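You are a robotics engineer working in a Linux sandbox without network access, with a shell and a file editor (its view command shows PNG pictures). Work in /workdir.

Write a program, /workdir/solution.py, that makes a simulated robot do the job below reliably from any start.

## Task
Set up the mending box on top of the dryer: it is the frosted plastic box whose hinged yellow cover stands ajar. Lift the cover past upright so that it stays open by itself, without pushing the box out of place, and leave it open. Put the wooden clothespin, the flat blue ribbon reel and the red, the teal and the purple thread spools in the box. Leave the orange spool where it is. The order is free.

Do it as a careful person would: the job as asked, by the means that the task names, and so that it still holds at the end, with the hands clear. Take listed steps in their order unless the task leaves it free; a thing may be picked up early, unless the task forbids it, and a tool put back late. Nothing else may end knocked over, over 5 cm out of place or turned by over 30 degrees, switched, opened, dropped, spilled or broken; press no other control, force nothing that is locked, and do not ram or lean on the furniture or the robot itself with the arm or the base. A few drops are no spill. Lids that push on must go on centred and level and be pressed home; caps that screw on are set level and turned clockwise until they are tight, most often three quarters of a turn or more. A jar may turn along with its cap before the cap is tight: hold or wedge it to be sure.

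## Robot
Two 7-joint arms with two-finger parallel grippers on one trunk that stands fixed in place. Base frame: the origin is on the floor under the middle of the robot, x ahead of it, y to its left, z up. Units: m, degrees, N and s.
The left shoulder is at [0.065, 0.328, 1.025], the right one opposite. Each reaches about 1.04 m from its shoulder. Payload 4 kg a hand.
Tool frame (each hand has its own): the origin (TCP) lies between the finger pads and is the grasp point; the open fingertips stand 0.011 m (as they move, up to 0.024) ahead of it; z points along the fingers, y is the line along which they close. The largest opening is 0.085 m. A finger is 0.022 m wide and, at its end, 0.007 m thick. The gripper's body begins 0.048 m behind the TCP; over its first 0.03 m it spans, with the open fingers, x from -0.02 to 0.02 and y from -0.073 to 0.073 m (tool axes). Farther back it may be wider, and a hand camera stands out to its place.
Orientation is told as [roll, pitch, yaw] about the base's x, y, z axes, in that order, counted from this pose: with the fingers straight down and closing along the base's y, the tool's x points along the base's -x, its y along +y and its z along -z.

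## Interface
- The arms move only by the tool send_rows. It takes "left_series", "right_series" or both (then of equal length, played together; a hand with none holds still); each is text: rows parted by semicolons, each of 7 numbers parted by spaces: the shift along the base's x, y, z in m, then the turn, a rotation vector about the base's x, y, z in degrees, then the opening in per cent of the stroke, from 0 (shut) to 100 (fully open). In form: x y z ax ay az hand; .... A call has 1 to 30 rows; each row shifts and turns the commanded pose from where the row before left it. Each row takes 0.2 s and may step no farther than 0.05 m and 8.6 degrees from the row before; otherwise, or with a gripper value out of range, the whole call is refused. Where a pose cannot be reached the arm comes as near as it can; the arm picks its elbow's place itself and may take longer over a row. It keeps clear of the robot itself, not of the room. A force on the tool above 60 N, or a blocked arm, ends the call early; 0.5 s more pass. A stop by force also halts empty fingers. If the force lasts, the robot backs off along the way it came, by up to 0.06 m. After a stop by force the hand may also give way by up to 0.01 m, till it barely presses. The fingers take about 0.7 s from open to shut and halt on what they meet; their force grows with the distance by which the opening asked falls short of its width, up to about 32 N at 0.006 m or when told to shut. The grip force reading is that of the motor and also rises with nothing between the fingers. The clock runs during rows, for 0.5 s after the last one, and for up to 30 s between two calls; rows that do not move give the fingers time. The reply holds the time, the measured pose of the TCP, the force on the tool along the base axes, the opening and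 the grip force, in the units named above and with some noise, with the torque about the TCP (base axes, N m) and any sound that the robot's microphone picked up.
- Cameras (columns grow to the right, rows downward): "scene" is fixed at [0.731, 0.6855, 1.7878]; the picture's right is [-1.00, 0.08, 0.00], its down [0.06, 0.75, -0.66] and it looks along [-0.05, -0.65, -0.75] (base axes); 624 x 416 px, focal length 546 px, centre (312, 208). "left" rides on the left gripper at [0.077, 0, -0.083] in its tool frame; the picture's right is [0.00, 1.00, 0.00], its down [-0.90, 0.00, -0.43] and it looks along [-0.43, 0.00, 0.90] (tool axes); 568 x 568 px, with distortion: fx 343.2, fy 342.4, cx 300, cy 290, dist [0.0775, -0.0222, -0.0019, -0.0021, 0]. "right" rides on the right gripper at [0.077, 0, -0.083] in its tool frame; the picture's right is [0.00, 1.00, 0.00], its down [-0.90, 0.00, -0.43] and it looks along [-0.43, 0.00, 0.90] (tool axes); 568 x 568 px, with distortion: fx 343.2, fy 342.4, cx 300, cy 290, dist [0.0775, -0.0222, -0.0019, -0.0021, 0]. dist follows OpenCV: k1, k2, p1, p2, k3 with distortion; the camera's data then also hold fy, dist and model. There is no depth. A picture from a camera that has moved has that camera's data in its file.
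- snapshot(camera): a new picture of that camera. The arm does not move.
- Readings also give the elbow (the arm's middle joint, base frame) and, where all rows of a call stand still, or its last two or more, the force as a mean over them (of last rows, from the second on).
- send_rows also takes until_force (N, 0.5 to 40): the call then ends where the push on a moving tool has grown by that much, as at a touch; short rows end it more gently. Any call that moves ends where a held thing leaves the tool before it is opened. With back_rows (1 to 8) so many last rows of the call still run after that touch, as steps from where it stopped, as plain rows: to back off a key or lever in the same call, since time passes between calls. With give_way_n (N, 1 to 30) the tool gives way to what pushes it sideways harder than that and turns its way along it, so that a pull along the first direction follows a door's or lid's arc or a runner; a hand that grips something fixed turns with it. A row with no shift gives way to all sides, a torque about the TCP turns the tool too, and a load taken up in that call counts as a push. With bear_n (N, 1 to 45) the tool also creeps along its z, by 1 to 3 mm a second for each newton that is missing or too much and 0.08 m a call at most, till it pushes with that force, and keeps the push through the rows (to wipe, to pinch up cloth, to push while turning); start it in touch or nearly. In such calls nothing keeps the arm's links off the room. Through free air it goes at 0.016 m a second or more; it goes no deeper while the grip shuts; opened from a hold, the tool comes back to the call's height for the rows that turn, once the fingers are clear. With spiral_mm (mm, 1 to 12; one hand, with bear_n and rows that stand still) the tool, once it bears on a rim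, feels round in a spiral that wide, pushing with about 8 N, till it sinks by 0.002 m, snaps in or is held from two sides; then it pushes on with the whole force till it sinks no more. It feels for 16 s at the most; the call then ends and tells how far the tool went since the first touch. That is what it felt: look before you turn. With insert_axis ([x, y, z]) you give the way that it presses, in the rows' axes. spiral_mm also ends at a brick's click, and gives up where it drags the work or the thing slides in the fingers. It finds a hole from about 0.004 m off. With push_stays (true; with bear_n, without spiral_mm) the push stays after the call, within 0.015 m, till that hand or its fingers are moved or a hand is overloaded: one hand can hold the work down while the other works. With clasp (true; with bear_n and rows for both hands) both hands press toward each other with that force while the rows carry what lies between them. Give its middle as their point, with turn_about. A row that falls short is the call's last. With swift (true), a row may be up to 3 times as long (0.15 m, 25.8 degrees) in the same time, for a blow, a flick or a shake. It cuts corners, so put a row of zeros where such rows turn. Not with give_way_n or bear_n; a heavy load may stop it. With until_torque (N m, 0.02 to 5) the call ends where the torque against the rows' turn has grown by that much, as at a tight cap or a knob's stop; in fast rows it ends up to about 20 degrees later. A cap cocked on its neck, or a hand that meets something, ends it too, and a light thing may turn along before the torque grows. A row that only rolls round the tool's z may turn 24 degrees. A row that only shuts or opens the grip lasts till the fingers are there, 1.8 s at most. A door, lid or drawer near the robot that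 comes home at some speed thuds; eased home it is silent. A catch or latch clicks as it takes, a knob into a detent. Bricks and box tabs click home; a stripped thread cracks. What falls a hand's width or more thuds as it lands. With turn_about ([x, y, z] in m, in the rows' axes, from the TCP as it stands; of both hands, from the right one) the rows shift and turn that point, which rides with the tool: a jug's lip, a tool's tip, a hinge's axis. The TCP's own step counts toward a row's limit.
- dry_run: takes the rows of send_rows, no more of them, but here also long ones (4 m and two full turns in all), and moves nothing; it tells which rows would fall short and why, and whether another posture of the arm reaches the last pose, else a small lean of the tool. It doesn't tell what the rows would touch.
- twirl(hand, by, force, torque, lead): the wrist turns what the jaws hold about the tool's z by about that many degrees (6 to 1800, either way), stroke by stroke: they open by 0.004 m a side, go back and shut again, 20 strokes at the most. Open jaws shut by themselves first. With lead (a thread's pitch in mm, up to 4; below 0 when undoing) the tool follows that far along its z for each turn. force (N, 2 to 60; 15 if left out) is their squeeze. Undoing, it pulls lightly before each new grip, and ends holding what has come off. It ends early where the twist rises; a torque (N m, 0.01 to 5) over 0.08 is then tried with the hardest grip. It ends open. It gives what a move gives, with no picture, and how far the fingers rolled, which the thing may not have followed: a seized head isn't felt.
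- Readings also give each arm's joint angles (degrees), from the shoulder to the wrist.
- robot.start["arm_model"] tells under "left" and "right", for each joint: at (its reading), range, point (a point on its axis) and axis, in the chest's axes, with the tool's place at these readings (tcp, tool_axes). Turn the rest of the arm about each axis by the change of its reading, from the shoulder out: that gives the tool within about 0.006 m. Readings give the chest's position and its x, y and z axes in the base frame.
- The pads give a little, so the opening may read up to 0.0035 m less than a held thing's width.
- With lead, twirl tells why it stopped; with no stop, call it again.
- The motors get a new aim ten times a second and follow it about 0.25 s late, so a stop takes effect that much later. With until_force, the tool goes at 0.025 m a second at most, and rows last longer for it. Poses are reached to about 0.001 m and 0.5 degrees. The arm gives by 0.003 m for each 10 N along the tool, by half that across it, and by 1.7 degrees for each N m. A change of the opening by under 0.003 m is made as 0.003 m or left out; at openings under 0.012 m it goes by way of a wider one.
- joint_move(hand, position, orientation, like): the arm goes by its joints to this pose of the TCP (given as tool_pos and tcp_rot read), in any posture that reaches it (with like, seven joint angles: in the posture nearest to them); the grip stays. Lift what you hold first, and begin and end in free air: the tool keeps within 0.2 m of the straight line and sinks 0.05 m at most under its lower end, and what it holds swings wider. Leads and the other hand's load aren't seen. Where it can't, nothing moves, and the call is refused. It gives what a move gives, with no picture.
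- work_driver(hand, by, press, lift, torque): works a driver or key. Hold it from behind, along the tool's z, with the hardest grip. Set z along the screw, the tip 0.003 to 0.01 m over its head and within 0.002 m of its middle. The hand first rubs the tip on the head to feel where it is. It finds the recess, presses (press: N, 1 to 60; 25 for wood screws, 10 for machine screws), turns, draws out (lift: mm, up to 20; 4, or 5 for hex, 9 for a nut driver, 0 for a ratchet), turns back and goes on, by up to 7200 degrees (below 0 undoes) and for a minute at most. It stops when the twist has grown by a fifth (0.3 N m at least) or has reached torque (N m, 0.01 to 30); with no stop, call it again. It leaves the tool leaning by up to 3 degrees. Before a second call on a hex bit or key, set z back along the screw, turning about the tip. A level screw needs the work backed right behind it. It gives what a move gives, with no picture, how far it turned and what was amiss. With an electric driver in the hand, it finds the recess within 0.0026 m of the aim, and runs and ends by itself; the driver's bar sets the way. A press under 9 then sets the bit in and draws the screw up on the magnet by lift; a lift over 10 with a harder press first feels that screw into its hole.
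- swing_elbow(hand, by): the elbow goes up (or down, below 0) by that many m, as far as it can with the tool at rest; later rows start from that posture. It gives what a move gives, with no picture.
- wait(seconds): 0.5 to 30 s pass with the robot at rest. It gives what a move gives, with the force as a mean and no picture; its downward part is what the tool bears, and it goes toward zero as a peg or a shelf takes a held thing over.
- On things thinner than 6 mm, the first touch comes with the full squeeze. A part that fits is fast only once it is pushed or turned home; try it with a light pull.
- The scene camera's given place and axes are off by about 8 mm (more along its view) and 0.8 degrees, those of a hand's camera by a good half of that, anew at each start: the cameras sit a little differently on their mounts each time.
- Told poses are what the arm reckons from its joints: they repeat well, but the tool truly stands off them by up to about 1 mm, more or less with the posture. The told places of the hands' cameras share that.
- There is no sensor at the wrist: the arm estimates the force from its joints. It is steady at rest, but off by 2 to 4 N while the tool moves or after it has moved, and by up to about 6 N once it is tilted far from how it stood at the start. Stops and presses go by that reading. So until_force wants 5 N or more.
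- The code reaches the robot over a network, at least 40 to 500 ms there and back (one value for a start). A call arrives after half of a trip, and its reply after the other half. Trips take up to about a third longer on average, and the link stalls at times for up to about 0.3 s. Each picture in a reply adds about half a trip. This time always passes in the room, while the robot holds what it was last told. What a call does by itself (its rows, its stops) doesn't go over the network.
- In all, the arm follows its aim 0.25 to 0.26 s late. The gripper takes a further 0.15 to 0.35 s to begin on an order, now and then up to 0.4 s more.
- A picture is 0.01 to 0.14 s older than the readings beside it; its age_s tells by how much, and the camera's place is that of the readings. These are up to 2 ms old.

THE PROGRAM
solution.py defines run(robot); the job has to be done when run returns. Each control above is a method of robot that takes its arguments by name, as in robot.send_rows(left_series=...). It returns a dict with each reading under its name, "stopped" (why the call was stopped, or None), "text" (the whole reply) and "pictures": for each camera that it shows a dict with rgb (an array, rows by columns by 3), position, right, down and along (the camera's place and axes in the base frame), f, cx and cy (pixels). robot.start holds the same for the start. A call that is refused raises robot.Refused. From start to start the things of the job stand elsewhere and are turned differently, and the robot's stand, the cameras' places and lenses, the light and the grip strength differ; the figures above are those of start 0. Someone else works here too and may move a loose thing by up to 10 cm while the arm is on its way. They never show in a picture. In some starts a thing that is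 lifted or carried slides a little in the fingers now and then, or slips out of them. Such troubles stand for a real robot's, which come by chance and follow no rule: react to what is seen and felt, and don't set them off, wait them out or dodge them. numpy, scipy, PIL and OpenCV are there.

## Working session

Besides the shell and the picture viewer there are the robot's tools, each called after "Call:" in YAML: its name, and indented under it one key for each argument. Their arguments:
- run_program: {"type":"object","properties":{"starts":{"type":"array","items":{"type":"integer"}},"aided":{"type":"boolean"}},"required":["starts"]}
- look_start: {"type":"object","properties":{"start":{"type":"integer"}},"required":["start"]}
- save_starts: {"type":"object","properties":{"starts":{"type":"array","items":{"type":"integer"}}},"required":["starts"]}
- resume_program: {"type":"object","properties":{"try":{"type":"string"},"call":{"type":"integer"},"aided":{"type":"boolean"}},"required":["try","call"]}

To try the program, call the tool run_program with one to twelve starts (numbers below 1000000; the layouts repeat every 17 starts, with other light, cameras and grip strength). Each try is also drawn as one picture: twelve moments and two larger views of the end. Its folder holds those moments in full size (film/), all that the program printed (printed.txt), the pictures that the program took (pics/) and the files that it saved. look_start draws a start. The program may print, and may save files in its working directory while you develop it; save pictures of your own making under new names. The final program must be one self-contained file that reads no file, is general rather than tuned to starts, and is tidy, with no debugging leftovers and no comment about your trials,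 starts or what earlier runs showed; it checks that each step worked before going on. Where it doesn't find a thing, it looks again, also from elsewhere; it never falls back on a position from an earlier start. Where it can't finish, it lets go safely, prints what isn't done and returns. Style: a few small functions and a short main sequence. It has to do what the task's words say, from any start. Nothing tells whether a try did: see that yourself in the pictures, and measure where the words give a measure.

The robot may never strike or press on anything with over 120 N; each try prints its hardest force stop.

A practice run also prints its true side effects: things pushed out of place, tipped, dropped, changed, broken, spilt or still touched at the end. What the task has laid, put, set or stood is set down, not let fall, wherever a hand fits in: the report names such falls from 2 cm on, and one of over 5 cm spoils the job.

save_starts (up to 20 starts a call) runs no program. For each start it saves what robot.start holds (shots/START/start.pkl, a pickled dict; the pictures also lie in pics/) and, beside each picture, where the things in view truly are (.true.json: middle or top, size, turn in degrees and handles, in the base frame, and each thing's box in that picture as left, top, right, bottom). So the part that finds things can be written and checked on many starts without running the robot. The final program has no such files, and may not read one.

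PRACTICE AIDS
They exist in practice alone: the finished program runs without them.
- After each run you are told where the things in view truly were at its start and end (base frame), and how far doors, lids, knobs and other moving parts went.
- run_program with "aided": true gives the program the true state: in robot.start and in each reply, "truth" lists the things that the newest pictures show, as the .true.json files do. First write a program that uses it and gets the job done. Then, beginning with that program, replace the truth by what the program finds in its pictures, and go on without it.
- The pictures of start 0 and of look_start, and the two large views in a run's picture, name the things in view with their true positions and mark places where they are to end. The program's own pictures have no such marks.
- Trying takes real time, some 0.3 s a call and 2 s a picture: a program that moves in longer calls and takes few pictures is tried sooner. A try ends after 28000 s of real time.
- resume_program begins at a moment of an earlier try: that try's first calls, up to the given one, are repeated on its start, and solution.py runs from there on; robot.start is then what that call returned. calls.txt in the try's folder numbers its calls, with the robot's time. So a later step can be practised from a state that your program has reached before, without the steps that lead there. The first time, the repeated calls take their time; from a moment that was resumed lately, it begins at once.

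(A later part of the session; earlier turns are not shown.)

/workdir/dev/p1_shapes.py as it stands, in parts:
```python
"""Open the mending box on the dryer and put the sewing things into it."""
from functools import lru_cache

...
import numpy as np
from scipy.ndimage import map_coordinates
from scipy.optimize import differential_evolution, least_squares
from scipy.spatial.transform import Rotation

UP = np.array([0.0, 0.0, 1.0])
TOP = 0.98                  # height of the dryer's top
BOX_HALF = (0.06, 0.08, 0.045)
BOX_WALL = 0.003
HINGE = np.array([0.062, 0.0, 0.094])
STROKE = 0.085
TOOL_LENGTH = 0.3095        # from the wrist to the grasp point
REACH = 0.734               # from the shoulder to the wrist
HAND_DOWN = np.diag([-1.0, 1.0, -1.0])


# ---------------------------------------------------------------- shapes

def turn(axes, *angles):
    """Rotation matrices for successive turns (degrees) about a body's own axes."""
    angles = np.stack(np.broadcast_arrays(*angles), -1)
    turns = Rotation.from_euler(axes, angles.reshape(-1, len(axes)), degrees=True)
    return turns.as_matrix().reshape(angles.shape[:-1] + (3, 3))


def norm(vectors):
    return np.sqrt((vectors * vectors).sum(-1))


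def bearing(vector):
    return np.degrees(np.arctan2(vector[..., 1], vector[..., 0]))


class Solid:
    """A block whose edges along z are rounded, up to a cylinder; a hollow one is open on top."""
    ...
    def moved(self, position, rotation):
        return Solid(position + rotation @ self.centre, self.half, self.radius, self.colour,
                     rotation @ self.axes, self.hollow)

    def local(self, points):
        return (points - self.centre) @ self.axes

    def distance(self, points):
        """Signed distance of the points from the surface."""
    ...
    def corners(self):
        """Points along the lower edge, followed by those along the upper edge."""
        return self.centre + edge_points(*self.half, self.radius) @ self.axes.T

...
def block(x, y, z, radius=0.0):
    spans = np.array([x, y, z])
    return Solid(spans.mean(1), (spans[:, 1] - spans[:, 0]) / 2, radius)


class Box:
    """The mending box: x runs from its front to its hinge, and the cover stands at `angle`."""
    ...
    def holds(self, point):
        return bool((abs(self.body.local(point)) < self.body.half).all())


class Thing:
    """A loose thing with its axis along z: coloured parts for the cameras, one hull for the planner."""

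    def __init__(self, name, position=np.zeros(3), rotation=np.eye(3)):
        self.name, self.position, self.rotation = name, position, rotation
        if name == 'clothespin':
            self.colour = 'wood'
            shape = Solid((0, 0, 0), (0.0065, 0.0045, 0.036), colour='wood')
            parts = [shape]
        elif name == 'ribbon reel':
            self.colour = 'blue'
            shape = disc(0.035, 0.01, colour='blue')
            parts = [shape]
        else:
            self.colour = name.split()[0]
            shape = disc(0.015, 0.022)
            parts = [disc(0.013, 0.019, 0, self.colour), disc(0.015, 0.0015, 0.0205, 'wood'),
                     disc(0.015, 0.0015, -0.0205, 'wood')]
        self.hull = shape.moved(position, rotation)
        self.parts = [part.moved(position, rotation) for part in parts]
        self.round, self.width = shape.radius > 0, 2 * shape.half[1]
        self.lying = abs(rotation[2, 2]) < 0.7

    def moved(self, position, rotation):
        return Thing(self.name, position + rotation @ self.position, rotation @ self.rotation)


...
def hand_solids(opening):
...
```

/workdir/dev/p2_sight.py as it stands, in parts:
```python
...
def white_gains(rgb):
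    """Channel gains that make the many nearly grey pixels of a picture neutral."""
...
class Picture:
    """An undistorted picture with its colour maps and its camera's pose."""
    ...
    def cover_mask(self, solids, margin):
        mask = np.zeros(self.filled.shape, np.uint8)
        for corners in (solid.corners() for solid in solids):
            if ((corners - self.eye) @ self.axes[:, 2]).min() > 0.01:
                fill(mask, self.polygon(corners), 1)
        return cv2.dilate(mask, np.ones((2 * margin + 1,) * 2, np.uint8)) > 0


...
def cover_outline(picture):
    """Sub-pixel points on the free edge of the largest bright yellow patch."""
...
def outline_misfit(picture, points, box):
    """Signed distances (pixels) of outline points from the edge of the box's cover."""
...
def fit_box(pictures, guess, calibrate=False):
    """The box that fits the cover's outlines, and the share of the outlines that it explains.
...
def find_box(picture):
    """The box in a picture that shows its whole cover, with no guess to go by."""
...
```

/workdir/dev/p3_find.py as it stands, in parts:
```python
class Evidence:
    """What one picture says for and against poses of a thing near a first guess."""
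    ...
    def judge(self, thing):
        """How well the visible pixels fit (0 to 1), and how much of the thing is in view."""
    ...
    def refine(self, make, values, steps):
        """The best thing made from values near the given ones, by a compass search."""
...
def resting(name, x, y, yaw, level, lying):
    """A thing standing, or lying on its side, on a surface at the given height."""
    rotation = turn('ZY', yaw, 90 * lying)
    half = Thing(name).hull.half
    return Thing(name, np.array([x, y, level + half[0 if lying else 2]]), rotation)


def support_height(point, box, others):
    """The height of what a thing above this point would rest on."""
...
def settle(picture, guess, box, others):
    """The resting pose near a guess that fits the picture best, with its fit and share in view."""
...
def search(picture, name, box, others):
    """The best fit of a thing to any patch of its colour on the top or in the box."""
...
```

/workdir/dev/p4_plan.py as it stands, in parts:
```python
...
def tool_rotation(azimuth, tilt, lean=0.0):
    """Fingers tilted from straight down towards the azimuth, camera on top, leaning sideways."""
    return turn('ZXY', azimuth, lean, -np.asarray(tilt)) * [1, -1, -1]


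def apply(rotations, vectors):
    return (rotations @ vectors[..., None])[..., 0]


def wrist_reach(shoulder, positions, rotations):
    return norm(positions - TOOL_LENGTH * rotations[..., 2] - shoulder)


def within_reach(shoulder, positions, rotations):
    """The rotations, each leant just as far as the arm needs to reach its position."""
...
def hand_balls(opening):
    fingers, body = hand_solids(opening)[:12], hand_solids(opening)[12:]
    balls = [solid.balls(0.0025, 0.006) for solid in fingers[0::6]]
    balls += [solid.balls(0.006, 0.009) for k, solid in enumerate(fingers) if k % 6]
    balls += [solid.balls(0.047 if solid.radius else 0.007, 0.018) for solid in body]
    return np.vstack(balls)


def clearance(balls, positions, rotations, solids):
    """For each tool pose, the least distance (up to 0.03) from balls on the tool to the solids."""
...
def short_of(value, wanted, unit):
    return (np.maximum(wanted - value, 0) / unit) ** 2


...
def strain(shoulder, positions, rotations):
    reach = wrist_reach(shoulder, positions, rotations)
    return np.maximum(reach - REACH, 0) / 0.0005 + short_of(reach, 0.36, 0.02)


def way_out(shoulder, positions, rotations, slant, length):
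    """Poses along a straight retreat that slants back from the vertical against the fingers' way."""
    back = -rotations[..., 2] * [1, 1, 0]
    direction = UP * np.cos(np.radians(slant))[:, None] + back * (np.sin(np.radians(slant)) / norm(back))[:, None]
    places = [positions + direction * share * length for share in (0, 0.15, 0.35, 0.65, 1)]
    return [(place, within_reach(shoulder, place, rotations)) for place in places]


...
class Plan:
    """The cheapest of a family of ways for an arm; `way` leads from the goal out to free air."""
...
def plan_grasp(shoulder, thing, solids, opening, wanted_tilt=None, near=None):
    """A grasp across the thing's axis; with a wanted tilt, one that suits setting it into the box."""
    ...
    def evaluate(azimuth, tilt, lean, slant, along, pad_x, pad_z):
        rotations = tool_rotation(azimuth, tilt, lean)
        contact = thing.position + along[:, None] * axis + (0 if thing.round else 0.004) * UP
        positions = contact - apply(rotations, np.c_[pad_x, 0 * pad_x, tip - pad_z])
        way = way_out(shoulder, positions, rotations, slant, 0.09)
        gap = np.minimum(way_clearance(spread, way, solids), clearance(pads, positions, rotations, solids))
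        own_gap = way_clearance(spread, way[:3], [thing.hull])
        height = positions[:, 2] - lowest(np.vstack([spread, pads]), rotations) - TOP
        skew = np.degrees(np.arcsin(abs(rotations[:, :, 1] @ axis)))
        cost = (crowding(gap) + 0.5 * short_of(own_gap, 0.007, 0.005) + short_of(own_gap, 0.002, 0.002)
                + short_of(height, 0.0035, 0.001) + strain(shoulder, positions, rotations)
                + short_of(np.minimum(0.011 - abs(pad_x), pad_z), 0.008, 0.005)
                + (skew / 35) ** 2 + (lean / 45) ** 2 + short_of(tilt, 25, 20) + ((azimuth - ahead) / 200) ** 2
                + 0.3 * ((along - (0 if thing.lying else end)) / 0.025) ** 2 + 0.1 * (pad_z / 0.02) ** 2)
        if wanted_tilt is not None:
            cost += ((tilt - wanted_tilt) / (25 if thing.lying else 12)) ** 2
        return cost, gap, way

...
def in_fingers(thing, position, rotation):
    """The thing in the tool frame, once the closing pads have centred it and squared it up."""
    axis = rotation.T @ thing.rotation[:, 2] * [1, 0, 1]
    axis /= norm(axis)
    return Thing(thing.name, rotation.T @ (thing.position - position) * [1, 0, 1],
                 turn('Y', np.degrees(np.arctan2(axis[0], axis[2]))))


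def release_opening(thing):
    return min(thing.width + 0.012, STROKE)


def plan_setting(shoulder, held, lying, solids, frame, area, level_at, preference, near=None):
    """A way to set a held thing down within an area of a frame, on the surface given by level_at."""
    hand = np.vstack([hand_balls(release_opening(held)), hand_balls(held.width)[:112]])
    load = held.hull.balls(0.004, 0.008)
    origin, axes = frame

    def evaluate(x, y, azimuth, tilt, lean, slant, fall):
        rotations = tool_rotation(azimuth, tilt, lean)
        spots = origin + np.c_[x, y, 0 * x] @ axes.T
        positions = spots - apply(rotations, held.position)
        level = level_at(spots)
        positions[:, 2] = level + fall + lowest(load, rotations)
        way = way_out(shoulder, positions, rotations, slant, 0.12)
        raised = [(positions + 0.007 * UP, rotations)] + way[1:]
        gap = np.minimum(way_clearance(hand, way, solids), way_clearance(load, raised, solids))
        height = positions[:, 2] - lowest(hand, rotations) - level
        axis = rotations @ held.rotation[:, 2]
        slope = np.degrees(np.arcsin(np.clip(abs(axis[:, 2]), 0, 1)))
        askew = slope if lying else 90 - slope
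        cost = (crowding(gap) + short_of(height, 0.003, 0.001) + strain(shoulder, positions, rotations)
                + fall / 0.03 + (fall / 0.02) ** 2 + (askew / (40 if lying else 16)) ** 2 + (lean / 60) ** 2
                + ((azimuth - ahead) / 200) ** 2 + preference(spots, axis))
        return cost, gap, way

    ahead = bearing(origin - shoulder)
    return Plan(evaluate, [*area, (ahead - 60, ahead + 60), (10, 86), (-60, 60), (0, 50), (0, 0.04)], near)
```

```bash
cd /workdir; df -h . | tail -1; ls runs/005_start0 runs/005_start0/pics | head -30; python3 - <<'E'
s=open('dev/p4_plan.py').read()
s=s.replace('''def way_out(shoulder, positions, rotations, slant, length):
    """Poses along a straight retreat that slants back from the vertical against the fingers' way."""
''','''def way_out(shoulder, positions, rotations, slant, rise):
    """Poses of a retreat that first slants back against the fingers' way and ends higher by `rise`."""
''')
s=s.replace("""    places = [positions + direction * share * length for share in (0, 0.15, 0.35, 0.65, 1)]
""","""    places = [positions + direction * share * rise for share in (0, 0.15, 0.35, 0.6, 0.85)]
    places.append(places[-1] * [1, 1, 0] + (positions + rise * UP) * UP)
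""")
s=s.replace("slant, 0.09)","slant, 0.085)").replace("slant, 0.12)","slant, 0.115)")
s+='''

def plan_view(shoulder, balls, solids, point, swing, tilt, lean, distance):
    """A free pose near the wanted one from which the hand's camera looks at a point."""
    def evaluate(azimuth, tilts, leans, distances):
        rotations = tool_rotation(azimuth, tilts, leans)
        positions = point - apply(rotations, CAMERA_PLACE + distances[:, None] * CAMERA_AIM)
        gap = clearance(balls, positions, rotations, solids)
        cost = (short_of(gap, 0.03, 0.003) + strain(shoulder, positions, rotations) + ((tilts - tilt) / 20) ** 2
                + ((azimuth - ahead - swing) / 20) ** 2 + ((leans - lean) / 20) ** 2 + ((distances - distance) / 0.06) ** 2)
        return cost, gap, [(positions, rotations)]

    ahead = bearing(point - shoulder)
    return Plan(evaluate, [(ahead - 70, ahead + 70), (20, 88), (-45, 45), (0.15, 0.7)]).way[0]


def plan_route(shoulder, balls, solids, ceiling, start, goal):
    """Poses from start to goal that pass over the solids as low as they can, if need be in a bow."""
    rotations = Rotation.from_matrix([start[1], goal[1]])
    count = 2 + int(norm(goal[0] - start[0]) / 0.03 + (rotations[1] * rotations[0].inv()).magnitude() / 0.3)
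    shares, lifts = np.linspace(0, 1, count)[:, None], np.arange(0, 0.26, 0.015)
    rotations = Slerp([0, 1], rotations)(shares[:, 0]).as_matrix()
    inward = (shoulder - (start[0] + goal[0]) / 2) * [1, 1, 0]
    routes = []
    for bow in (0, 0.07, 0.14):
        line = start[0] + shares * (goal[0] - start[0]) + bow * np.sin(np.pi * shares) * inward / norm(inward)
        needed = np.zeros(count)
        for lift in lifts:
            places = line + lift * UP
            blocked = clearance(balls, places, within_reach(shoulder, places, rotations), solids) < 0.018
            needed[blocked] = lift + lifts[1]
        places = line + maximum_filter1d(needed, 3)[:, None] * UP
        leant = within_reach(shoulder, places, rotations)
        cost = (needed.max() + bow / 3 + short_of(clearance(balls, places, leant, [ceiling]).min(), 0.025, 0.02)
                + strain(shoulder, places, leant).max() / 50)
        routes.append((cost, list(zip(places, leant)) + [goal]))
    return min(routes, key=lambda route: route[0])[1]
'''
open('dev/p4_plan.py','w').write(s)
s=open('dev/p1_shapes.py').read()
s=s.replace("import map_coordinates","import map_coordinates, maximum_filter1d").replace("import Rotation","import Rotation, Slerp")
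s=s.replace("HAND_DOWN = np.diag([-1.0, 1.0, -1.0])\n","""HAND_DOWN = np.diag([-1.0, 1.0, -1.0])
CAMERA_PLACE, CAMERA_AIM = np.array([0.077, 0.0, -0.083]), np.array([-0.43, 0.0, 0.903])
SPOOLS = ['red spool', 'teal spool', 'purple spool']
WANTED = ['ribbon reel', 'clothespin'] + SPOOLS
EVERYTHING = ['orange spool'] + SPOOLS + ['ribbon reel', 'clothespin']
""")
open('dev/p1_shapes.py','w').write(s)
E
cat > dev/p5_act.py <<'E'


# ---------------------------------------------------------------- the robot and its workplace

class Trouble(Exception):
    """A step did not work out as planned."""


class Arm:
    def __init__(self, robot, side):
        self.robot, self.side = robot, side
        self.sign = 1 if side == 'left' else -1
        self.shoulder = np.array([0.06, 0.33 * self.sign, 1.025])
        self.rest = np.array([0.42, 0.36 * self.sign, 1.25]), tool_rotation(0, 30)
        self.asked, self.load = STROKE, None
        self.read(robot.start)

    def read(self, reply):
        self.position = np.array(reply[f'{self.side}_tool_pos'])
        self.rotation = Rotation.from_euler('xyz', reply[f'{self.side}_tcp_rot'], degrees=True).as_matrix() @ HAND_DOWN
        self.opening = float(np.clip(reply[f'{self.side}_opening'], 0, STROKE))
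        return reply.get('stopped')

    def send(self, steps, **options):
        rows = [' '.join(f'{value:.5f}' for value in [*step, 100 * self.asked / STROKE]) for step in steps]
        for first in range(0, len(rows), 30):
            series = {f'{self.side}_series': ';'.join(rows[first:first + 30])}
            stopped = self.read(self.robot.send_rows(**series, **options))
            if stopped:
                return stopped

    def follow(self, poses, step=0.04, **options):
        """Move through the poses and tell why the robot stopped early, if it did."""
        steps, position, rotation = [], self.position, self.rotation
        for goal, facing in poses:
            shift, spin = goal - position, Rotation.from_matrix(facing @ rotation.T).as_rotvec(degrees=True)
            count = 1 + int(max(norm(shift) / step, norm(spin) / 8))
            steps += [np.r_[shift, spin] / count] * count
            position, rotation = goal, facing
        return self.send(steps, **options)

    def move(self, poses, step=0.04):
        """Move through free air, making sure that the hand arrives, and with its load."""
        stopped = self.follow(poses, step)
        self.check_load(stopped)
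        if stopped or norm(self.position - poses[-1][0]) > 0.008:
            raise Trouble(f'the {self.side} hand did not arrive ({stopped})')

    def set_opening(self, opening):
        self.asked = opening
        self.send([np.zeros(6)])

    def check_load(self, stopped=None):
        if self.load and stopped:
            self.read(self.robot.wait(seconds=1))
        if self.load and self.opening < min(0.6 * self.load.width, self.load.width - 0.005):
            name, self.load = self.load.name, None
            raise Trouble(f'the {name} slipped out of the fingers')

    def unfold(self):
        """Change to the posture, camera on top, in which the arm reaches over the whole dryer."""
        self.move([(self.position * [1, 1, 0] + self.rest[0] * UP, self.rotation)])
        angles = Rotation.from_matrix(self.rest[1] @ HAND_DOWN).as_euler('xyz', degrees=True)
        self.read(self.robot.joint_move(hand=self.side, position=self.rest[0].tolist(),
                                        orientation=angles.tolist(), like=[0, -10, 0, 90, 0, 70, 0]))

    def balls(self):
        balls = [hand_balls(round(opening, 3)) for opening in (self.opening, self.asked)]
        return np.vstack([balls[0], self.load.hull.balls(0.004, 0.008) if self.load else balls[1]])

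    def solids(self):
        return [solid.moved(self.position, self.rotation) for solid in hand_solids(self.opening)]

    def carried(self):
        return [self.load.moved(self.position, self.rotation)] if self.load else []


class Workplace:
    """The arms, and what their cameras and the scene camera have shown of the box and the things."""

    def __init__(self, robot):
        self.robot, self.left, self.right = robot, Arm(robot, 'left'), Arm(robot, 'right')
        self.gains = {camera: white_gains(data['rgb']) for camera, data in robot.start['pictures'].items()}
        self.mounts = {camera: np.zeros(6) for camera in self.gains}
        self.box = self.cupboard = self.known_top = None
        self.things, self.sharpness = {}, {}

    def picture(self, arm=None):
        camera = arm.side if arm else 'scene'
        data = self.robot.snapshot(camera=camera)['pictures'][camera]
        arms = [arm] if arm else [self.left, self.right]
        hand = [solid for arm in arms for solid in arm.solids() + [thing.hull for thing in arm.carried()]]
        return Picture(data, camera, self.gains[camera], self.mounts, hand)

    def others(self, name=None):
        return [thing for thing in self.things.values() if thing.name != name]

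    def obstacles(self, name=None, box=None):
        return (box or self.box).solids + [thing.hull for thing in self.others(name)] + [self.cupboard]

    def in_box(self, name):
        return name in self.things and self.box.holds(self.things[name].position)

    def set_box(self, box):
        """Take a new pose of the box; what is in it has come along."""
        rotation = box.rotation @ self.box.rotation.T
        for name in filter(self.in_box, list(self.things)):
            self.things[name] = self.things[name].moved(box.position - rotation @ self.box.position, rotation)
        self.box = box

    def track_box(self, picture):
        """Fit the box anew if the picture shows that its cover is not where it was."""
        expected = picture.cover_mask(self.box.cover, 0) & picture.filled & ~picture.cover_mask(picture.hand, 6)
        pixel = norm(self.box.cover[0].centre - picture.eye) / picture.focal[0]
        if expected.sum() * pixel ** 2 < 0.002:
            return
        outline = cover_outline(picture)
        if len(outline) and np.percentile(abs(outline_misfit(picture, outline, self.box)), 65) < 1 + 0.0015 / pixel:
            return
        pictures = [picture, self.picture()]
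        box, share = fit_box(pictures, self.box)
        if share < 0.7:
            box, share = fit_box(pictures, find_box(pictures[1])[0] or self.box)
        if share >= 0.7:
            self.set_box(box)

    def track(self, picture, name):
        """Bring one thing up to date from a picture, forgetting it if it is plainly gone."""
        known, others = self.things.get(name), self.others(name)
        thing, fit, share, gone = None, 0.0, 0.0, False
        if known:
            old_fit, old_share = Evidence(picture, known, self.box, others).judge(known)
            if old_share < 0.35:
                return
            gone = old_fit < 0.3 and old_share > 0.6
            thing, fit, share = settle(picture, known, self.box, others)
        if fit < 0.58:
            thing, fit, share = search(picture, name, self.box, others)
        if fit >= 0.58 and share >= 0.35 and (fit > 0.75 or self.box.holds(thing.position) or not self.in_box(name)):
            sharpness = share ** 2 * picture.focal[0] / norm(thing.position - picture.eye)
            if not known or gone or sharpness > 0.5 * self.sharpness[name] or (share > 0.7 and fit > old_fit + 0.15):
                self.things[name], self.sharpness[name] = thing, sharpness
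        elif gone and not self.in_box(name):
            del self.things[name]

    def study(self, picture):
        held = [arm.load.name for arm in (self.left, self.right) if arm.load]
        for name in EVERYTHING:
            if name not in held:
                self.track(picture, name)

    def look(self, arm=None):
        picture = self.picture(arm)
        if arm and arm.load:
            self.track_load(picture, arm)
        if arm:
            self.track_box(picture)
        self.study(picture)

    def track_load(self, picture, arm):
        """Follow a held thing that has slid or swung between the pads."""
        def make(x, z, pitch):
            slid = Thing(arm.load.name, arm.load.position + [x, 0, z], turn('Y', pitch) @ arm.load.rotation)
            return slid.moved(arm.position, arm.rotation)
        picture.hand = arm.solids()
        evidence = Evidence(picture, make(0, 0, 0), self.box, [])
        found = evidence.refine(make, [0, 0, 0], [0.005, 0.005, 10])
        if evidence.judge(found)[0] > max(0.6, evidence.judge(make(0, 0, 0))[0] + 0.08):
            arm.load = found.moved(-arm.rotation.T @ arm.position, arm.rotation.T)
        picture.hand.append(arm.carried()[0].hull)

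    def travel(self, arm, goal):
        """Bring a hand to a pose in free air, after getting the other hand out of the way."""
        other = self.right if arm is self.left else self.left
        if goal is not arm.rest and norm(other.position - other.rest[0]) > 0.03:
            self.travel(other, other.rest)
        unseen = block((-2, 2), (-2, 2), (TOP - 1, TOP + 0.04))
        arm.move(plan_route(arm.shoulder, arm.balls(), self.obstacles()[:-1] + [unseen], self.cupboard,
                            (arm.position, arm.rotation), goal), 0.048)

    def aim_camera(self, arm, point, swing=0, tilt=45, lean=0, distance=0.28):
        unseen = block((-2, 2), (-2, 2), (TOP - 1, TOP + 0.05))
        self.travel(arm, plan_view(arm.shoulder, arm.balls(), self.obstacles() + [unseen],
                                   point, swing, tilt, lean, distance))
E
cat > dev/p6_job.py <<'E'


# ---------------------------------------------------------------- the job

def survey(work):
    """Find the box, calibrate all three cameras on its cover, and find the things."""
    for _ in range(3):
        pictures = [work.picture()]
        work.box, share = find_box(pictures[0])
        if share < 0.6:
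            continue
        work.cupboard = block((0.18, 1), (-1, 1), (0.37, 1)).moved(work.box.position, work.box.rotation)
        for arm in (work.right, work.left):
            for view in ((-35, 50, 25), (0, 30, 0), (35, 50, -25), (0, 68, 0)):
                work.aim_camera(arm, work.box.cover[0].centre, *view, 0.24)
                pictures.append(work.picture(arm))
        work.box, share = fit_box(pictures, fit_box(pictures[1:], work.box)[0], calibrate=True)
        if share > 0.85:
            for picture in pictures:
                work.study(picture)
            return
    raise Trouble('the box was not found')


def seek(work, name):
    """Look for a thing with the scene camera, then all round the box with the hands' cameras."""
    if name not in work.things:
        work.look()
    for x, y in ((0.03, -0.18), (0, 0), (0, 0.18), (-0.14, 0), (0.18, 0), (0.2, -0.28), (-0.12, -0.28), (0.2, 0.2), (-0.14, 0.2)):
        point = work.box.position + work.box.rotation @ [x, y, 0]
        arm = work.left if y == x == 0 else min(work.left, work.right, key=lambda arm: norm(point - arm.shoulder))
        if name not in work.things:
            arm.asked = STROKE
            work.aim_camera(arm, point, distance=0.33)
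            work.look(arm)
    if name not in work.things:
        raise Trouble(f'the {name} was not found')


def mark_known_top(work):
    """The part of the top that is sure to bear a thing: all that lies between the things seen on it."""
    margin = Solid(np.zeros(3), np.add(BOX_HALF, 0.05)).moved(work.box.position, work.box.rotation)
    points = np.vstack([margin.corners()] + [thing.hull.corners() for thing in work.others()])
    work.known_top = ConvexHull(points[:, :2]).equations


def box_tilt(work):
    """The tilt of the fingers with which the left arm reaches down into the back of the box."""
    point = work.box.position + work.box.rotation @ [0.025, 0, 0.03]
    rotation = within_reach(work.left.shoulder, point, tool_rotation(bearing(point - work.left.shoulder), 22))
    return np.degrees(np.arccos(-rotation[2, 2])) + 2


def best_grasp(work, name, arms, wanted_tilt=None, box=None):
    """The cheapest grasp by these arms; narrow fingers are tried where wide ones have little room."""
    thing, grasps = work.things[name], []
    for extra in (0.022, 0.008):
        for arm in arms:
            if norm(thing.position - arm.shoulder) < REACH + TOOL_LENGTH + 0.02:
                opening = round(min(thing.width + extra, STROKE), 3)
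                plan = plan_grasp(arm.shoulder, thing, work.obstacles(name, box), opening, wanted_tilt)
                grasps.append(Grasp(plan.cost, plan, arm, opening, wanted_tilt))
        if any(grasp.cost < 0.5 for grasp in grasps):
            break
    return min(grasps, key=lambda grasp: grasp.cost, default=Grasp(np.inf, None, None, None, None))


def choose_grasp(work, name):
    """A grasp that leads straight into the box if there is a fair one, else one for fetching it nearer."""
    direct = best_grasp(work, name, [work.left], box_tilt(work))
    if direct.cost < 0.9:
        return direct
    fetch = best_grasp(work, name, [work.left, work.right])
    return direct if direct.cost < fetch.cost + 0.7 else fetch


def pick(work, name, grasp):
    """Hover over a thing, look again, take it and lift it."""
    arm, before = grasp.arm, work.things[name].position
    if grasp.cost > 30:
        raise Trouble(f'no hand can get at the {name}')
    arm.asked = grasp.opening
    work.travel(arm, grasp.plan.way[-1])
    work.look(arm)
    thing = work.things.get(name)
    if thing is None or norm(thing.position - before) > 0.02:
        raise Trouble(f'the {name} is no longer where it was')
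    plan = plan_grasp(arm.shoulder, thing, work.obstacles(name), grasp.opening, grasp.tilt, grasp.plan.values)
    if plan.cost > 1.5 * grasp.cost + 1:
        raise Trouble(f'the way to the {name} has changed')
    arm.move(plan.way[:0:-1], 0.02)
    if not arm.follow(plan.way[:1], until_force=8):
        arm.set_opening(0)
    if arm.asked == 0 and -0.005 < arm.opening - thing.width < 0.006:
        arm.load = in_fingers(work.things.pop(name), arm.position, arm.rotation)
    else:
        arm.set_opening(grasp.opening)
    arm.move(plan.way[1:], 0.02)
    work.look(arm)
    if not arm.load:
        raise Trouble(f'the fingers missed the {name}')


def plan_into_box(work, arm, near=None):
    box, name = work.box, arm.load.name
    reel = work.things['ribbon reel'].hull if work.in_box('ribbon reel') else None

    def off_reel(spots):
        return norm((spots - reel.centre)[:, :2]) if reel else np.ones(len(spots))

    def level_at(spots):
        return np.where(off_reel(spots) < 0.035, reel.corners()[:, 2].max() if reel else 0, TOP + BOX_WALL)

    def preference(spots, _):
        on_reel = off_reel(spots) < 0.035
        aside = abs(box.body.local(spots)[:, 1])
        return (on_reel * short_of(-off_reel(spots), -0.02, 0.006)
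                + (name != 'ribbon reel') * short_of(aside, 0.055, 0.07))

    return plan_setting(arm.shoulder, arm.load, work.obstacles(), (box.position, box.rotation),
                        [(-0.05, 0.05), (-0.07, 0.07)], level_at, preference, near)


def plan_onto_top(work, arm, near=None):
    """A way to set the load down in the open, where the left hand can take it for the box."""
    box, shoulder = work.box, work.left.shoulder
    easy = norm((box.position - shoulder)[:2]) - 0.04

    def preference(spots, axes):
        outside = (spots[:, :2] @ work.known_top[:, :2].T + work.known_top[:, 2]).max(1)
        room = np.min([solid.distance(spots + 0.02 * UP) for solid in work.obstacles()], axis=0)
        across = abs(np.cross(axes, spots - shoulder)[:, 2]) / norm(spots - shoulder)
        return (short_of(-outside, 0, 0.005) + short_of(room, 0.05 + arm.load.width / 2, 0.03)
                + short_of(-norm(spots - shoulder), -max(easy, 0.7), 0.06) + arm.load.lying * across ** 2
                + short_of(-box.body.local(spots)[:, 0], 0.04, 0.06))

    return plan_setting(arm.shoulder, arm.load, work.obstacles(), (box.position, box.rotation),
                        [(-0.22, 0.08), (-0.3, 0.3)], lambda spots: TOP, preference, near)


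def set_down(work, arm, planner, plan):
    """Hover over the spot, look again, lower the load till it touches, let go and withdraw."""
    work.travel(arm, plan.way[-1])
    work.look(arm)
    first, plan = plan, planner(work, arm, plan.values)
    if plan.cost > 1.5 * first.cost + 1 or norm(plan.way[-1][0] - arm.position) > 0.05:
        raise Trouble(f'the way to set down the {arm.load.name} has changed')
    work.travel(arm, plan.way[-1]) if norm(plan.way[-1][0] - arm.position) > 0.02 else None
    arm.move(plan.way[:0:-1], 0.02)
    arm.check_load(arm.follow(plan.way[:1], until_force=6))
    thing, arm.load = arm.carried()[0], None
    arm.set_opening(release_opening(thing))
    level = support_height(thing.position, work.box, work.others())
    work.things[thing.name] = resting(thing.name, *thing.position[:2], bearing(thing.rotation[:, 2]), level, thing.lying)
    work.sharpness[thing.name] = 0
    arm.move(plan.way[1:], 0.02)
    arm.set_opening(STROKE)
    work.look(arm)


def advance(work, name, patience):
    """Bring a thing into the box, or else to a place from where that can be done."""
    if not (work.left.load or work.right.load):
        seek(work, name)
        if work.in_box(name):
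            return
        pick(work, name, choose_grasp(work, name))
    arm = work.left if work.left.load else work.right
    plan = plan_into_box(work, arm) if arm is work.left else None
    if plan and plan.cost < patience:
        set_down(work, arm, plan_into_box, plan)
    else:
        set_down(work, arm, plan_onto_top, plan_onto_top(work, arm))


def clear_behind_cover(work):
    """Fetch the things that would be harder to get at once the cover stands open."""
    opened = Box(*work.box.values[:3], OPEN_ANGLE)
    for name in WANTED:
        if work.left.load or work.right.load:
            arm = work.left if work.left.load else work.right
            set_down(work, arm, plan_onto_top, plan_onto_top(work, arm))
        seek(work, name)
        x, y, _ = work.box.body.local(work.things[name].position)
        if x > 0 and abs(y) < 0.2:
            later = best_grasp(work, name, [work.left, work.right], box=opened)
            now = best_grasp(work, name, [work.left, work.right]) if later.cost > 0.4 else later
            if now.cost < later.cost - 0.15:
                pick(work, name, now)
                set_down(work, now.arm, plan_onto_top, plan_onto_top(work, now.arm))


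def cover_push(box, shoulder):
    """Poses in which the shut fingertips enter under the cover's tab and lead it round its hinge."""
    for tilt in range(72, 40, -4):
        rotation = tool_rotation((bearing(box.hinge - shoulder) + box.yaw) / 2, tilt)
        angles = np.arange(box.angle - 6, OPEN_ANGLE, 2.3)
        radii = np.interp(angles, [28, 70, 120], [0.112, 0.131, 0.127])
        tips = box.hinge + apply(turn('ZY', box.yaw, angles), np.c_[-radii, 0 * radii, 0 * radii - 0.003])
        places = tips - rotation @ [0.011, 0, 0.024]
        entry = places[0] - 0.055 * rotation[:, 2]
        if wrist_reach(shoulder, entry, rotation) > 0.33:
            break
    return [(place, rotation) for place in [entry, *places, places[-1] - 0.08 * rotation[:, 2]]]


def open_cover(work):
    arm, box = work.left, work.box
    if box.angle > 105:
        return
    poses = cover_push(box, arm.shoulder)
    arm.asked = 0
    work.travel(arm, poses[0])
    work.look(arm)
    if norm(work.box.position - box.position) > 0.015:
        raise Trouble('the box is no longer where it was')
    arm.follow(cover_push(work.box, arm.shoulder), 0.015)
    work.box, pictures = Box(*work.box.values[:3], OPEN_ANGLE), []
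    arm.asked = STROKE
    for swing in (-20, 20):
        work.aim_camera(arm, work.box.hinge + 0.02 * UP, swing, 55)
        pictures.append(work.picture(arm))
    fits = [fit_box(pictures, Box(*work.box.values[:3], angle)) for angle in (OPEN_ANGLE, 75, 30)]
    work.box = max(fits, key=lambda fit: fit[1])[0]
    if work.box.angle <= 105:
        raise Trouble('the cover is not open far enough')


def fill_box(work, name):
    for patience in (3, 4, 8, 20):
        if work.in_box(name):
            return
        advance(work, name, patience)
    if not work.in_box(name):
        raise Trouble(f'the {name} is not in the box')


def persist(step, work, *arguments, tries=5):
    """Repeat a step till it works; each try starts from what the cameras show by then."""
    for _ in range(tries):
        try:
            step(work, *arguments)
            return True
        except (Trouble, work.robot.Refused) as trouble:
            print('Trouble:', trouble)
    return False


def let_go(work):
    for arm in (work.left, work.right):
        if arm.load:
            set_down(work, arm, plan_onto_top, plan_onto_top(work, arm))


def withdraw(work):
    for arm in (work.left, work.right):
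        work.travel(arm, arm.rest)


def run(robot):
    work = Workplace(robot)
    for arm in (work.left, work.right):
        arm.unfold()
    if not persist(survey, work, tries=2):
        print('Not done: the box was not found, so nothing was touched.')
        return
    for name in EVERYTHING:
        persist(seek, work, name, tries=1)
    mark_known_top(work)
    persist(clear_behind_cover, work)
    if persist(open_cover, work):
        for name in WANTED * 2:
            persist(fill_box, work, name)
            persist(let_go, work)
    persist(withdraw, work)
    missing = [name for name in WANTED if not work.in_box(name)]
    print('Not done:', missing, work.box.angle) if missing else print('Done.')
E
python3 - <<'E'
s=open('/workdir/dev/p1_shapes.py').read()
s=s.replace("from functools import","from collections import namedtuple\nfrom functools import").replace("from scipy.spatial.transform","from scipy.spatial import ConvexHull\nfrom scipy.spatial.transform")
s=s.replace("STROKE = 0.085\n","OPEN_ANGLE = 119\nSTROKE = 0.085\n")
s=s.replace("'ribbon reel', 'clothespin']\n\n\n","'ribbon reel', 'clothespin']\n\nGrasp = namedtuple('Grasp', 'cost plan arm opening tilt')\n\n\n")
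open('/workdir/dev/p1_shapes.py','w').write(s)
s=open('/workdir/dev/p4_plan.py').read()
s=s.replace("def plan_setting(shoulder, held, lying, solids,","def plan_setting(shoulder, held, solids,")
s=s.replace("    origin, axes = frame\n","    origin, axes = frame\n    lying = held.lies\n")
open('/workdir/dev/p4_plan.py','w').write(s)
E
grep -n "lying" dev/p4_plan.py dev/p6_job.py dev/p5_act.py | cut -c1-150
```

```text
/dev/vda        252G  1.7G   80G   2% /
runs/005_start0:
calls.txt
film
film.png
pics
printed.txt
shots.pkl
solution.py

runs/005_start0/pics:
000_left.json
000_left.png
000_right.json
000_right.png
000_scene.json
000_scene.png
004_left.json
004_left.png
007_left.json
007_left.png
009_left.json
009_left.png
015_left.json
015_left.png
017_left.json
017_left.png
020_left.json
020_left.png
023_left.json
023_left.png
dev/p4_plan.py:105:    axis = axis * (1 if thing.lying else np.sign(axis[2]))
dev/p4_plan.py:107:    span = (-0.7 * end, 0.7 * end) if thing.lying else (0, end)
dev/p4_plan.py:124:                + 0.3 * ((along - (0 if thing.lying else end)) / 0.025) ** 2 + 0.1 * (pad_z / 0.02) ** 2)
dev/p4_plan.py:126:            cost += ((tilt - wanted_tilt) / (25 if thing.lying else 12)) ** 2
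dev/p4_plan.py:151:    lying = held.lies
dev/p4_plan.py:165:        askew = slope if lying else 90 - slope
dev/p4_plan.py:167:                + fall / 0.03 + (fall / 0.02) ** 2 + (askew / (40 if lying else 16)) ** 2 + (lean / 60) ** 2
dev/p6_job.py:134:                + short_of(-norm(spots - shoulder), -max(easy, 0.7), 0.06) + arm.load.lying * across ** 2
dev/p6_job.py:154:    work.things[thing.name] = resting(thing.name, *thing.position[:2], bearing(thing.rotation[:, 2]), level, thing.lying)
```

```bash
cd /workdir; python3 - <<'E'
s=open('dev/p1_shapes.py').read()
s=s.replace("""rotation=np.eye(3)):
        self.name, self.position, self.rotation = name, position, rotation""","""rotation=np.eye(3), lying=False):
        self.name, self.position, self.rotation, self.lying = name, position, rotation, lying""")
s=s.replace("        self.lying = abs(rotation[2, 2]) < 0.7\n","")
s=s.replace("rotation @ self.position, rotation @ self.rotation)","rotation @ self.position, rotation @ self.rotation, self.lying)")
open('dev/p1_shapes.py','w').write(s)
s=open('dev/p3_find.py').read()
s=s.replace("else 2]]), rotation)","else 2]]), rotation, lying)")
open('dev/p3_find.py','w').write(s)
s=open('dev/p4_plan.py').read()
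s=s.replace("    lying = held.lies\n","").replace("askew = slope if lying else","askew = slope if held.lying else").replace("(40 if lying else 16)","(40 if held.lying else 16)")
s=s.replace("axis[0], axis[2]))))","axis[0], axis[2]))), thing.lying)")
open('dev/p4_plan.py','w').write(s)
s=open('dev/p5_act.py').read()
s=s.replace("""            slid = Thing(arm.load.name, arm.load.position + [x, 0, z], turn('Y', pitch) @ arm.load.rotation)
""","""            slid = Thing(load.name, load.position + [x, 0, z], turn('Y', pitch) @ load.rotation, load.lying)
""").replace("""        picture.hand = arm.solids()
""","""        load, picture.hand = arm.load, arm.solids()
""")
open('dev/p5_act.py','w').write(s)
E
cat > dev/dbg.py <<'E'


# ======== DEBUG (dev only)
import pickle, time, traceback
_log = open('log.txt', 'w'); _S = {'truth': None, 'n': 0, 't': 0, 'looks': []}
np.set_printoptions(precision=1, suppress=True, linewidth=200)
def log(*a):
    print('%3d %5.1f' % (_S['n'], _S['t']), *a, file=_log, flush=True)
def print(*a, _p=print, **k):
    _p(*a, **k)
    if 'file' not in k: log('PRINT', *a)
class _Robot:
    def __init__(s, r): s.r = r; s.start = r.start; s.Refused = r.Refused
    def __getattr__(s, name):
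        def call(**kw):
            _S['n'] += 1
            out = getattr(s.r, name)(**kw)
            _S['t'] = out.get('time_s', _S['t'])
            if name == 'snapshot': _S['truth'] = out.get('truth'); _S['data'] = {k: v for k, v in out['pictures'][kw['camera']].items()}
            if out.get('stopped'): log('STOP', name, out['stopped'])
            _S['reply'] = out
            return out
        return call
def _errors(work):
    if not _S['truth']: return ' '.join('%s(%.3f %.3f %.3f%s)' % (n[:3], *t.position, 'L' * t.lying) for n, t in work.things.items())
    out = []
    for t in _S['truth']:
        if t['name'] == 'freezer box': out.append('box%s' % (np.r_[(work.box.position[:2] - t['centre'][:2]) * 1000, (work.box.yaw - t['yaw']) % 180 - 90]))
        if t['name'] == 'freezer box lid': out.append('lid %.0f/%.0f' % (work.box.angle, t['now']))
    things = dict(work.things); things.update({t.name + '*': t for a in (work.left, work.right) for t in a.carried()})
    for n, th in things.items():
        c = [np.array(t['centre']) + [0, 0, .0035 * ('pin' in n)] for t in _S['truth'] if t['name'].split()[-1] == th.name.split()[-1]]
        e = min((th.position - p for p in c), key=norm, default=None)
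        if e is not None and not ('spool' in n and norm(e) > .05): out.append('%s%s%s(%.0f %.0f %.0f)' % (n[:3], '*' * n.endswith('*'), 'L' * (th.lying and th.round), *e * 1000))
    return ' '.join(out) + ' unk:' + ','.join(n[:3] for n in EVERYTHING if n not in work.things)
def _wrap(owner, name, after=None, before=None):
    f = getattr(owner, name) if owner else globals()[name]
    def g(*a, **k):
        if before: before(*a, **k)
        r = f(*a, **k)
        if after: after(r, *a, **k)
        return r
    setattr(owner, name, g) if owner else globals().__setitem__(name, g)
def _state(r, work, arm=None):
    _S['looks'].append(dict(n=_S['n'], camera=r.camera, data={k: v for k, v in _S['data'].items() if k != 'rgb'}, truth=_S['truth'], gains=work.gains, mounts=dict(work.mounts),
        box=work.box and work.box.values, things={n: (t.position, t.rotation, t.lying) for n, t in work.things.items()},
        arms={a.side: (a.position, a.rotation, a.opening, a.load and (a.load.name, a.load.position, a.load.rotation, a.load.lying)) for a in (work.left, work.right)}))
_wrap(Workplace, 'picture', _state)
_wrap(Workplace, 'look', lambda r, w, arm=None: log('look', arm.side[0] if arm else 's', _errors(w)))
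_wrap(None, 'survey', lambda r, w: log('survey', _errors(w), {k: v * 1000 for k, v in w.mounts.items()}))
_wrap(None, 'open_cover', lambda r, w: log('cover', _errors(w)))
_G = np.array([1, 1, 1, 1, 1000, 1000, 1000]); _P = np.array([1000, 1000, 1, 1, 1, 1, 1000])
_wrap(None, 'pick', before=lambda w, n, g: log('PICK', n, g.arm and g.arm.side, 'open', g.opening, 'want', g.tilt and round(g.tilt), 'cost %.2f' % g.cost, g.plan and ('gap %.1f' % (g.plan.gap * 1000), g.plan.values * _G)))
_wrap(None, 'set_down', before=lambda w, a, f, p: log('SET', a.load.name, f.__name__, 'cost %.2f gap %.1f' % (p.cost, p.gap * 1000), p.values * _P))
def _arrived(r, a, poses, *x, **k):
    e = (a.position - poses[-1][0]) * 1000; d = np.degrees(Rotation.from_matrix(a.rotation @ poses[-1][1].T).magnitude())
    if k or norm(e) > 2.5 or d > 1.2: log('  at', a.side[0], e, '%.1fdeg' % d, 'F', np.array(_S['reply'][a.side + '_wrist_force']), 'q', np.round(_S['reply'][a.side + '_joint angles']).astype(int))
_wrap(Arm, 'follow', _arrived)
_wrap(Arm, 'set_opening', lambda r, a, o: o == 0 and log('  shut', round(a.opening * 1000, 1)))
_run = run
def run(robot):
    t = time.time()
    try: _run(_Robot(robot))
    except Exception: log(traceback.format_exc()); print(traceback.format_exc()[-400:])
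    log('real %.0f cpu %.0f' % (time.time() - t, time.process_time())); pickle.dump(_S['looks'], open('looks.pkl', 'wb'))
E
cat > dev/build.sh <<'E'
#!/bin/bash
# build.sh [final]
cd /workdir/dev; cat p1_shapes.py p2_sight.py p3_find.py p4_plan.py p5_act.py p6_job.py > sol.py
if [ "$1" = final ]; then cp sol.py ../solution.py; else cat sol.py dbg.py > ../solution.py; fi
python3 -m pyflakes sol.py 2>/dev/null; python3 -c "import ast;ast.parse(open('/workdir/solution.py').read())"; wc -l sol.py
E
chmod +x dev/build.sh; dev/build.sh
```

```text
1134 sol.py
```

Call:
run_program:
  starts: [0]
  aided: true

```text
start 0: the program ran to its end; ended at 560 s after 260 calls; force stops 0; side effects: none; picture: runs/007_start0/film.png
truly, at the start (base frame, m): freezer box lid middle [0.856, 0.12, 1.105], turned to 28.8 degrees (shut 0.0, open 125.0); clothespin middle [0.802, -0.182, 0.983], turned 136.0 degrees; freezer box middle [0.85, 0.12, 1.025], turned -90.0 degrees; ribbon reel middle [0.73, 0.052, 0.99], turned 158.0 degrees; thread spool middle [0.819, 0.317, 1.002], turned 148.0 degrees; thread spool middle [0.9, -0.206, 1.002], turned -45.0 degrees; thread spool middle [0.686, 0.13, 1.002], turned -52.0 degrees; dryer chime key middle [0.553, -0.196, 0.873], slid to -0.0 (shut 0.0, open 0.002); dryer power key middle [0.553, 0.174, 0.851], slid to -0.0 (shut 0.0, open 0.002); dryer low heat key middle [0.553, -0.139, 0.873], slid to -0.0 (shut 0.0, open 0.002); washer chime key middle [0.553, 0.54, 0.873], slid to -0.0 (shut 0.0, open 0.002); dryer program dial middle [0.546, 0.091, 0.902], turned to 0.0 degrees (shut 0.0, open 315.0); dryer more dry key middle [0.553, -0.082, 0.873], slid to -0.0 (shut 0.0, open 0.002); washer soak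 key middle [0.553, 0.597, 0.873], slid to -0.0 (shut 0.0, open 0.002); washer hot key middle [0.553, 0.654, 0.873], slid to -0.0 (shut 0.0, open 0.002)
truly, at the end (base frame, m): freezer box lid middle [0.937, 0.12, 1.133], turned to 112.5 degrees (shut 0.0, open 125.0); clothespin middle [0.855, 0.097, 0.987], turned 91.0 degrees; freezer box middle [0.851, 0.12, 1.025], turned -90.0 degrees; ribbon reel middle [0.79, 0.286, 0.99], turned 177.0 degrees; thread spool middle [0.865, 0.147, 1.006], turned 176.0 degrees; thread spool middle [0.737, -0.053, 1.002], turned -23.0 degrees; thread spool middle [0.862, 0.07, 0.998], turned 0.0 degrees; dryer chime key middle [0.553, -0.196, 0.873], slid to -0.0 (shut 0.0, open 0.002)
truly, parts that move: freezer box lid turns from 0 (shut) to 125 (open) degrees: 28.8 at the start, 28.8 to 112.5 on the way, 112.5 at the end; dryer chime key slides from 0 (shut) to 2 (open) mm: -0 at the start, -0 to -0 on the way, -0 at the end; dryer power key slides from 0 (shut) to 2 (open) mm: -0 at the start, -0 to -0 on the way, -0 at the end; dryer low heat key slides from 0 (shut) to 2 (open) mm: -0 at the start, -0 to -0 on the way, -0 at the end; washer chime key slides from 0 (shut) to 2 (open) mm: -0 at the start, -0 to -0 on the way, -0 at the end; dryer program dial turns from 0 (shut) to 315 (open) degrees: 0 at the start, 0 to 0 on the way, 0 at the end; dryer more dry key slides from 0 (shut) to 2 (open) mm: -0 at the start, -0 to -0 on the way, -0 at the end; washer soak key slides from 0 (shut) to 2 (open) mm: -0 at the start, -0 to -0 on the way, -0 at the end
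Trouble: the box is no longer where it was
Trouble: the fingers missed the ribbon reel
Trouble: the fingers missed the ribbon reel
Trouble: the fingers missed the ribbon reel
Trouble: the fingers missed the ribbon reel
Trouble: the fingers missed the ribbon reel
Trouble: the red spool is no longer where it was
Trouble: the red spool is no longer where it was
Trouble: the red spool is no longer where it was
Trouble: the red spool is no longer where it was
Trouble: the red spool is no longer where it was
Trouble: the teal spool is no longer where it was
Trouble: the teal spool is no longer where it was
Trouble: the teal spool is no longer where it was
Trouble: the teal spool is no longer where it was
Trouble: the teal spool is no longer where it was
Trouble: the fingers missed the ribbon reel
Trouble: the fingers missed the ribbon reel
Trouble: the fingers missed the ribbon reel
Trouble: the fingers missed the ribbon reel
Trouble: the fingers missed the ribbon reel
Trouble: the red spool is no longer where it was
Trouble: the red spool is no longer where it was
Trouble: the red spool is no longer where it was
Trouble: the red spool is no longer where it was
Trouble: the red spool is no longer where it was
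Trouble: the teal spool is no longer where it was
Not done: ['ribbon reel', 'red spool'] 112.13678172593868
```

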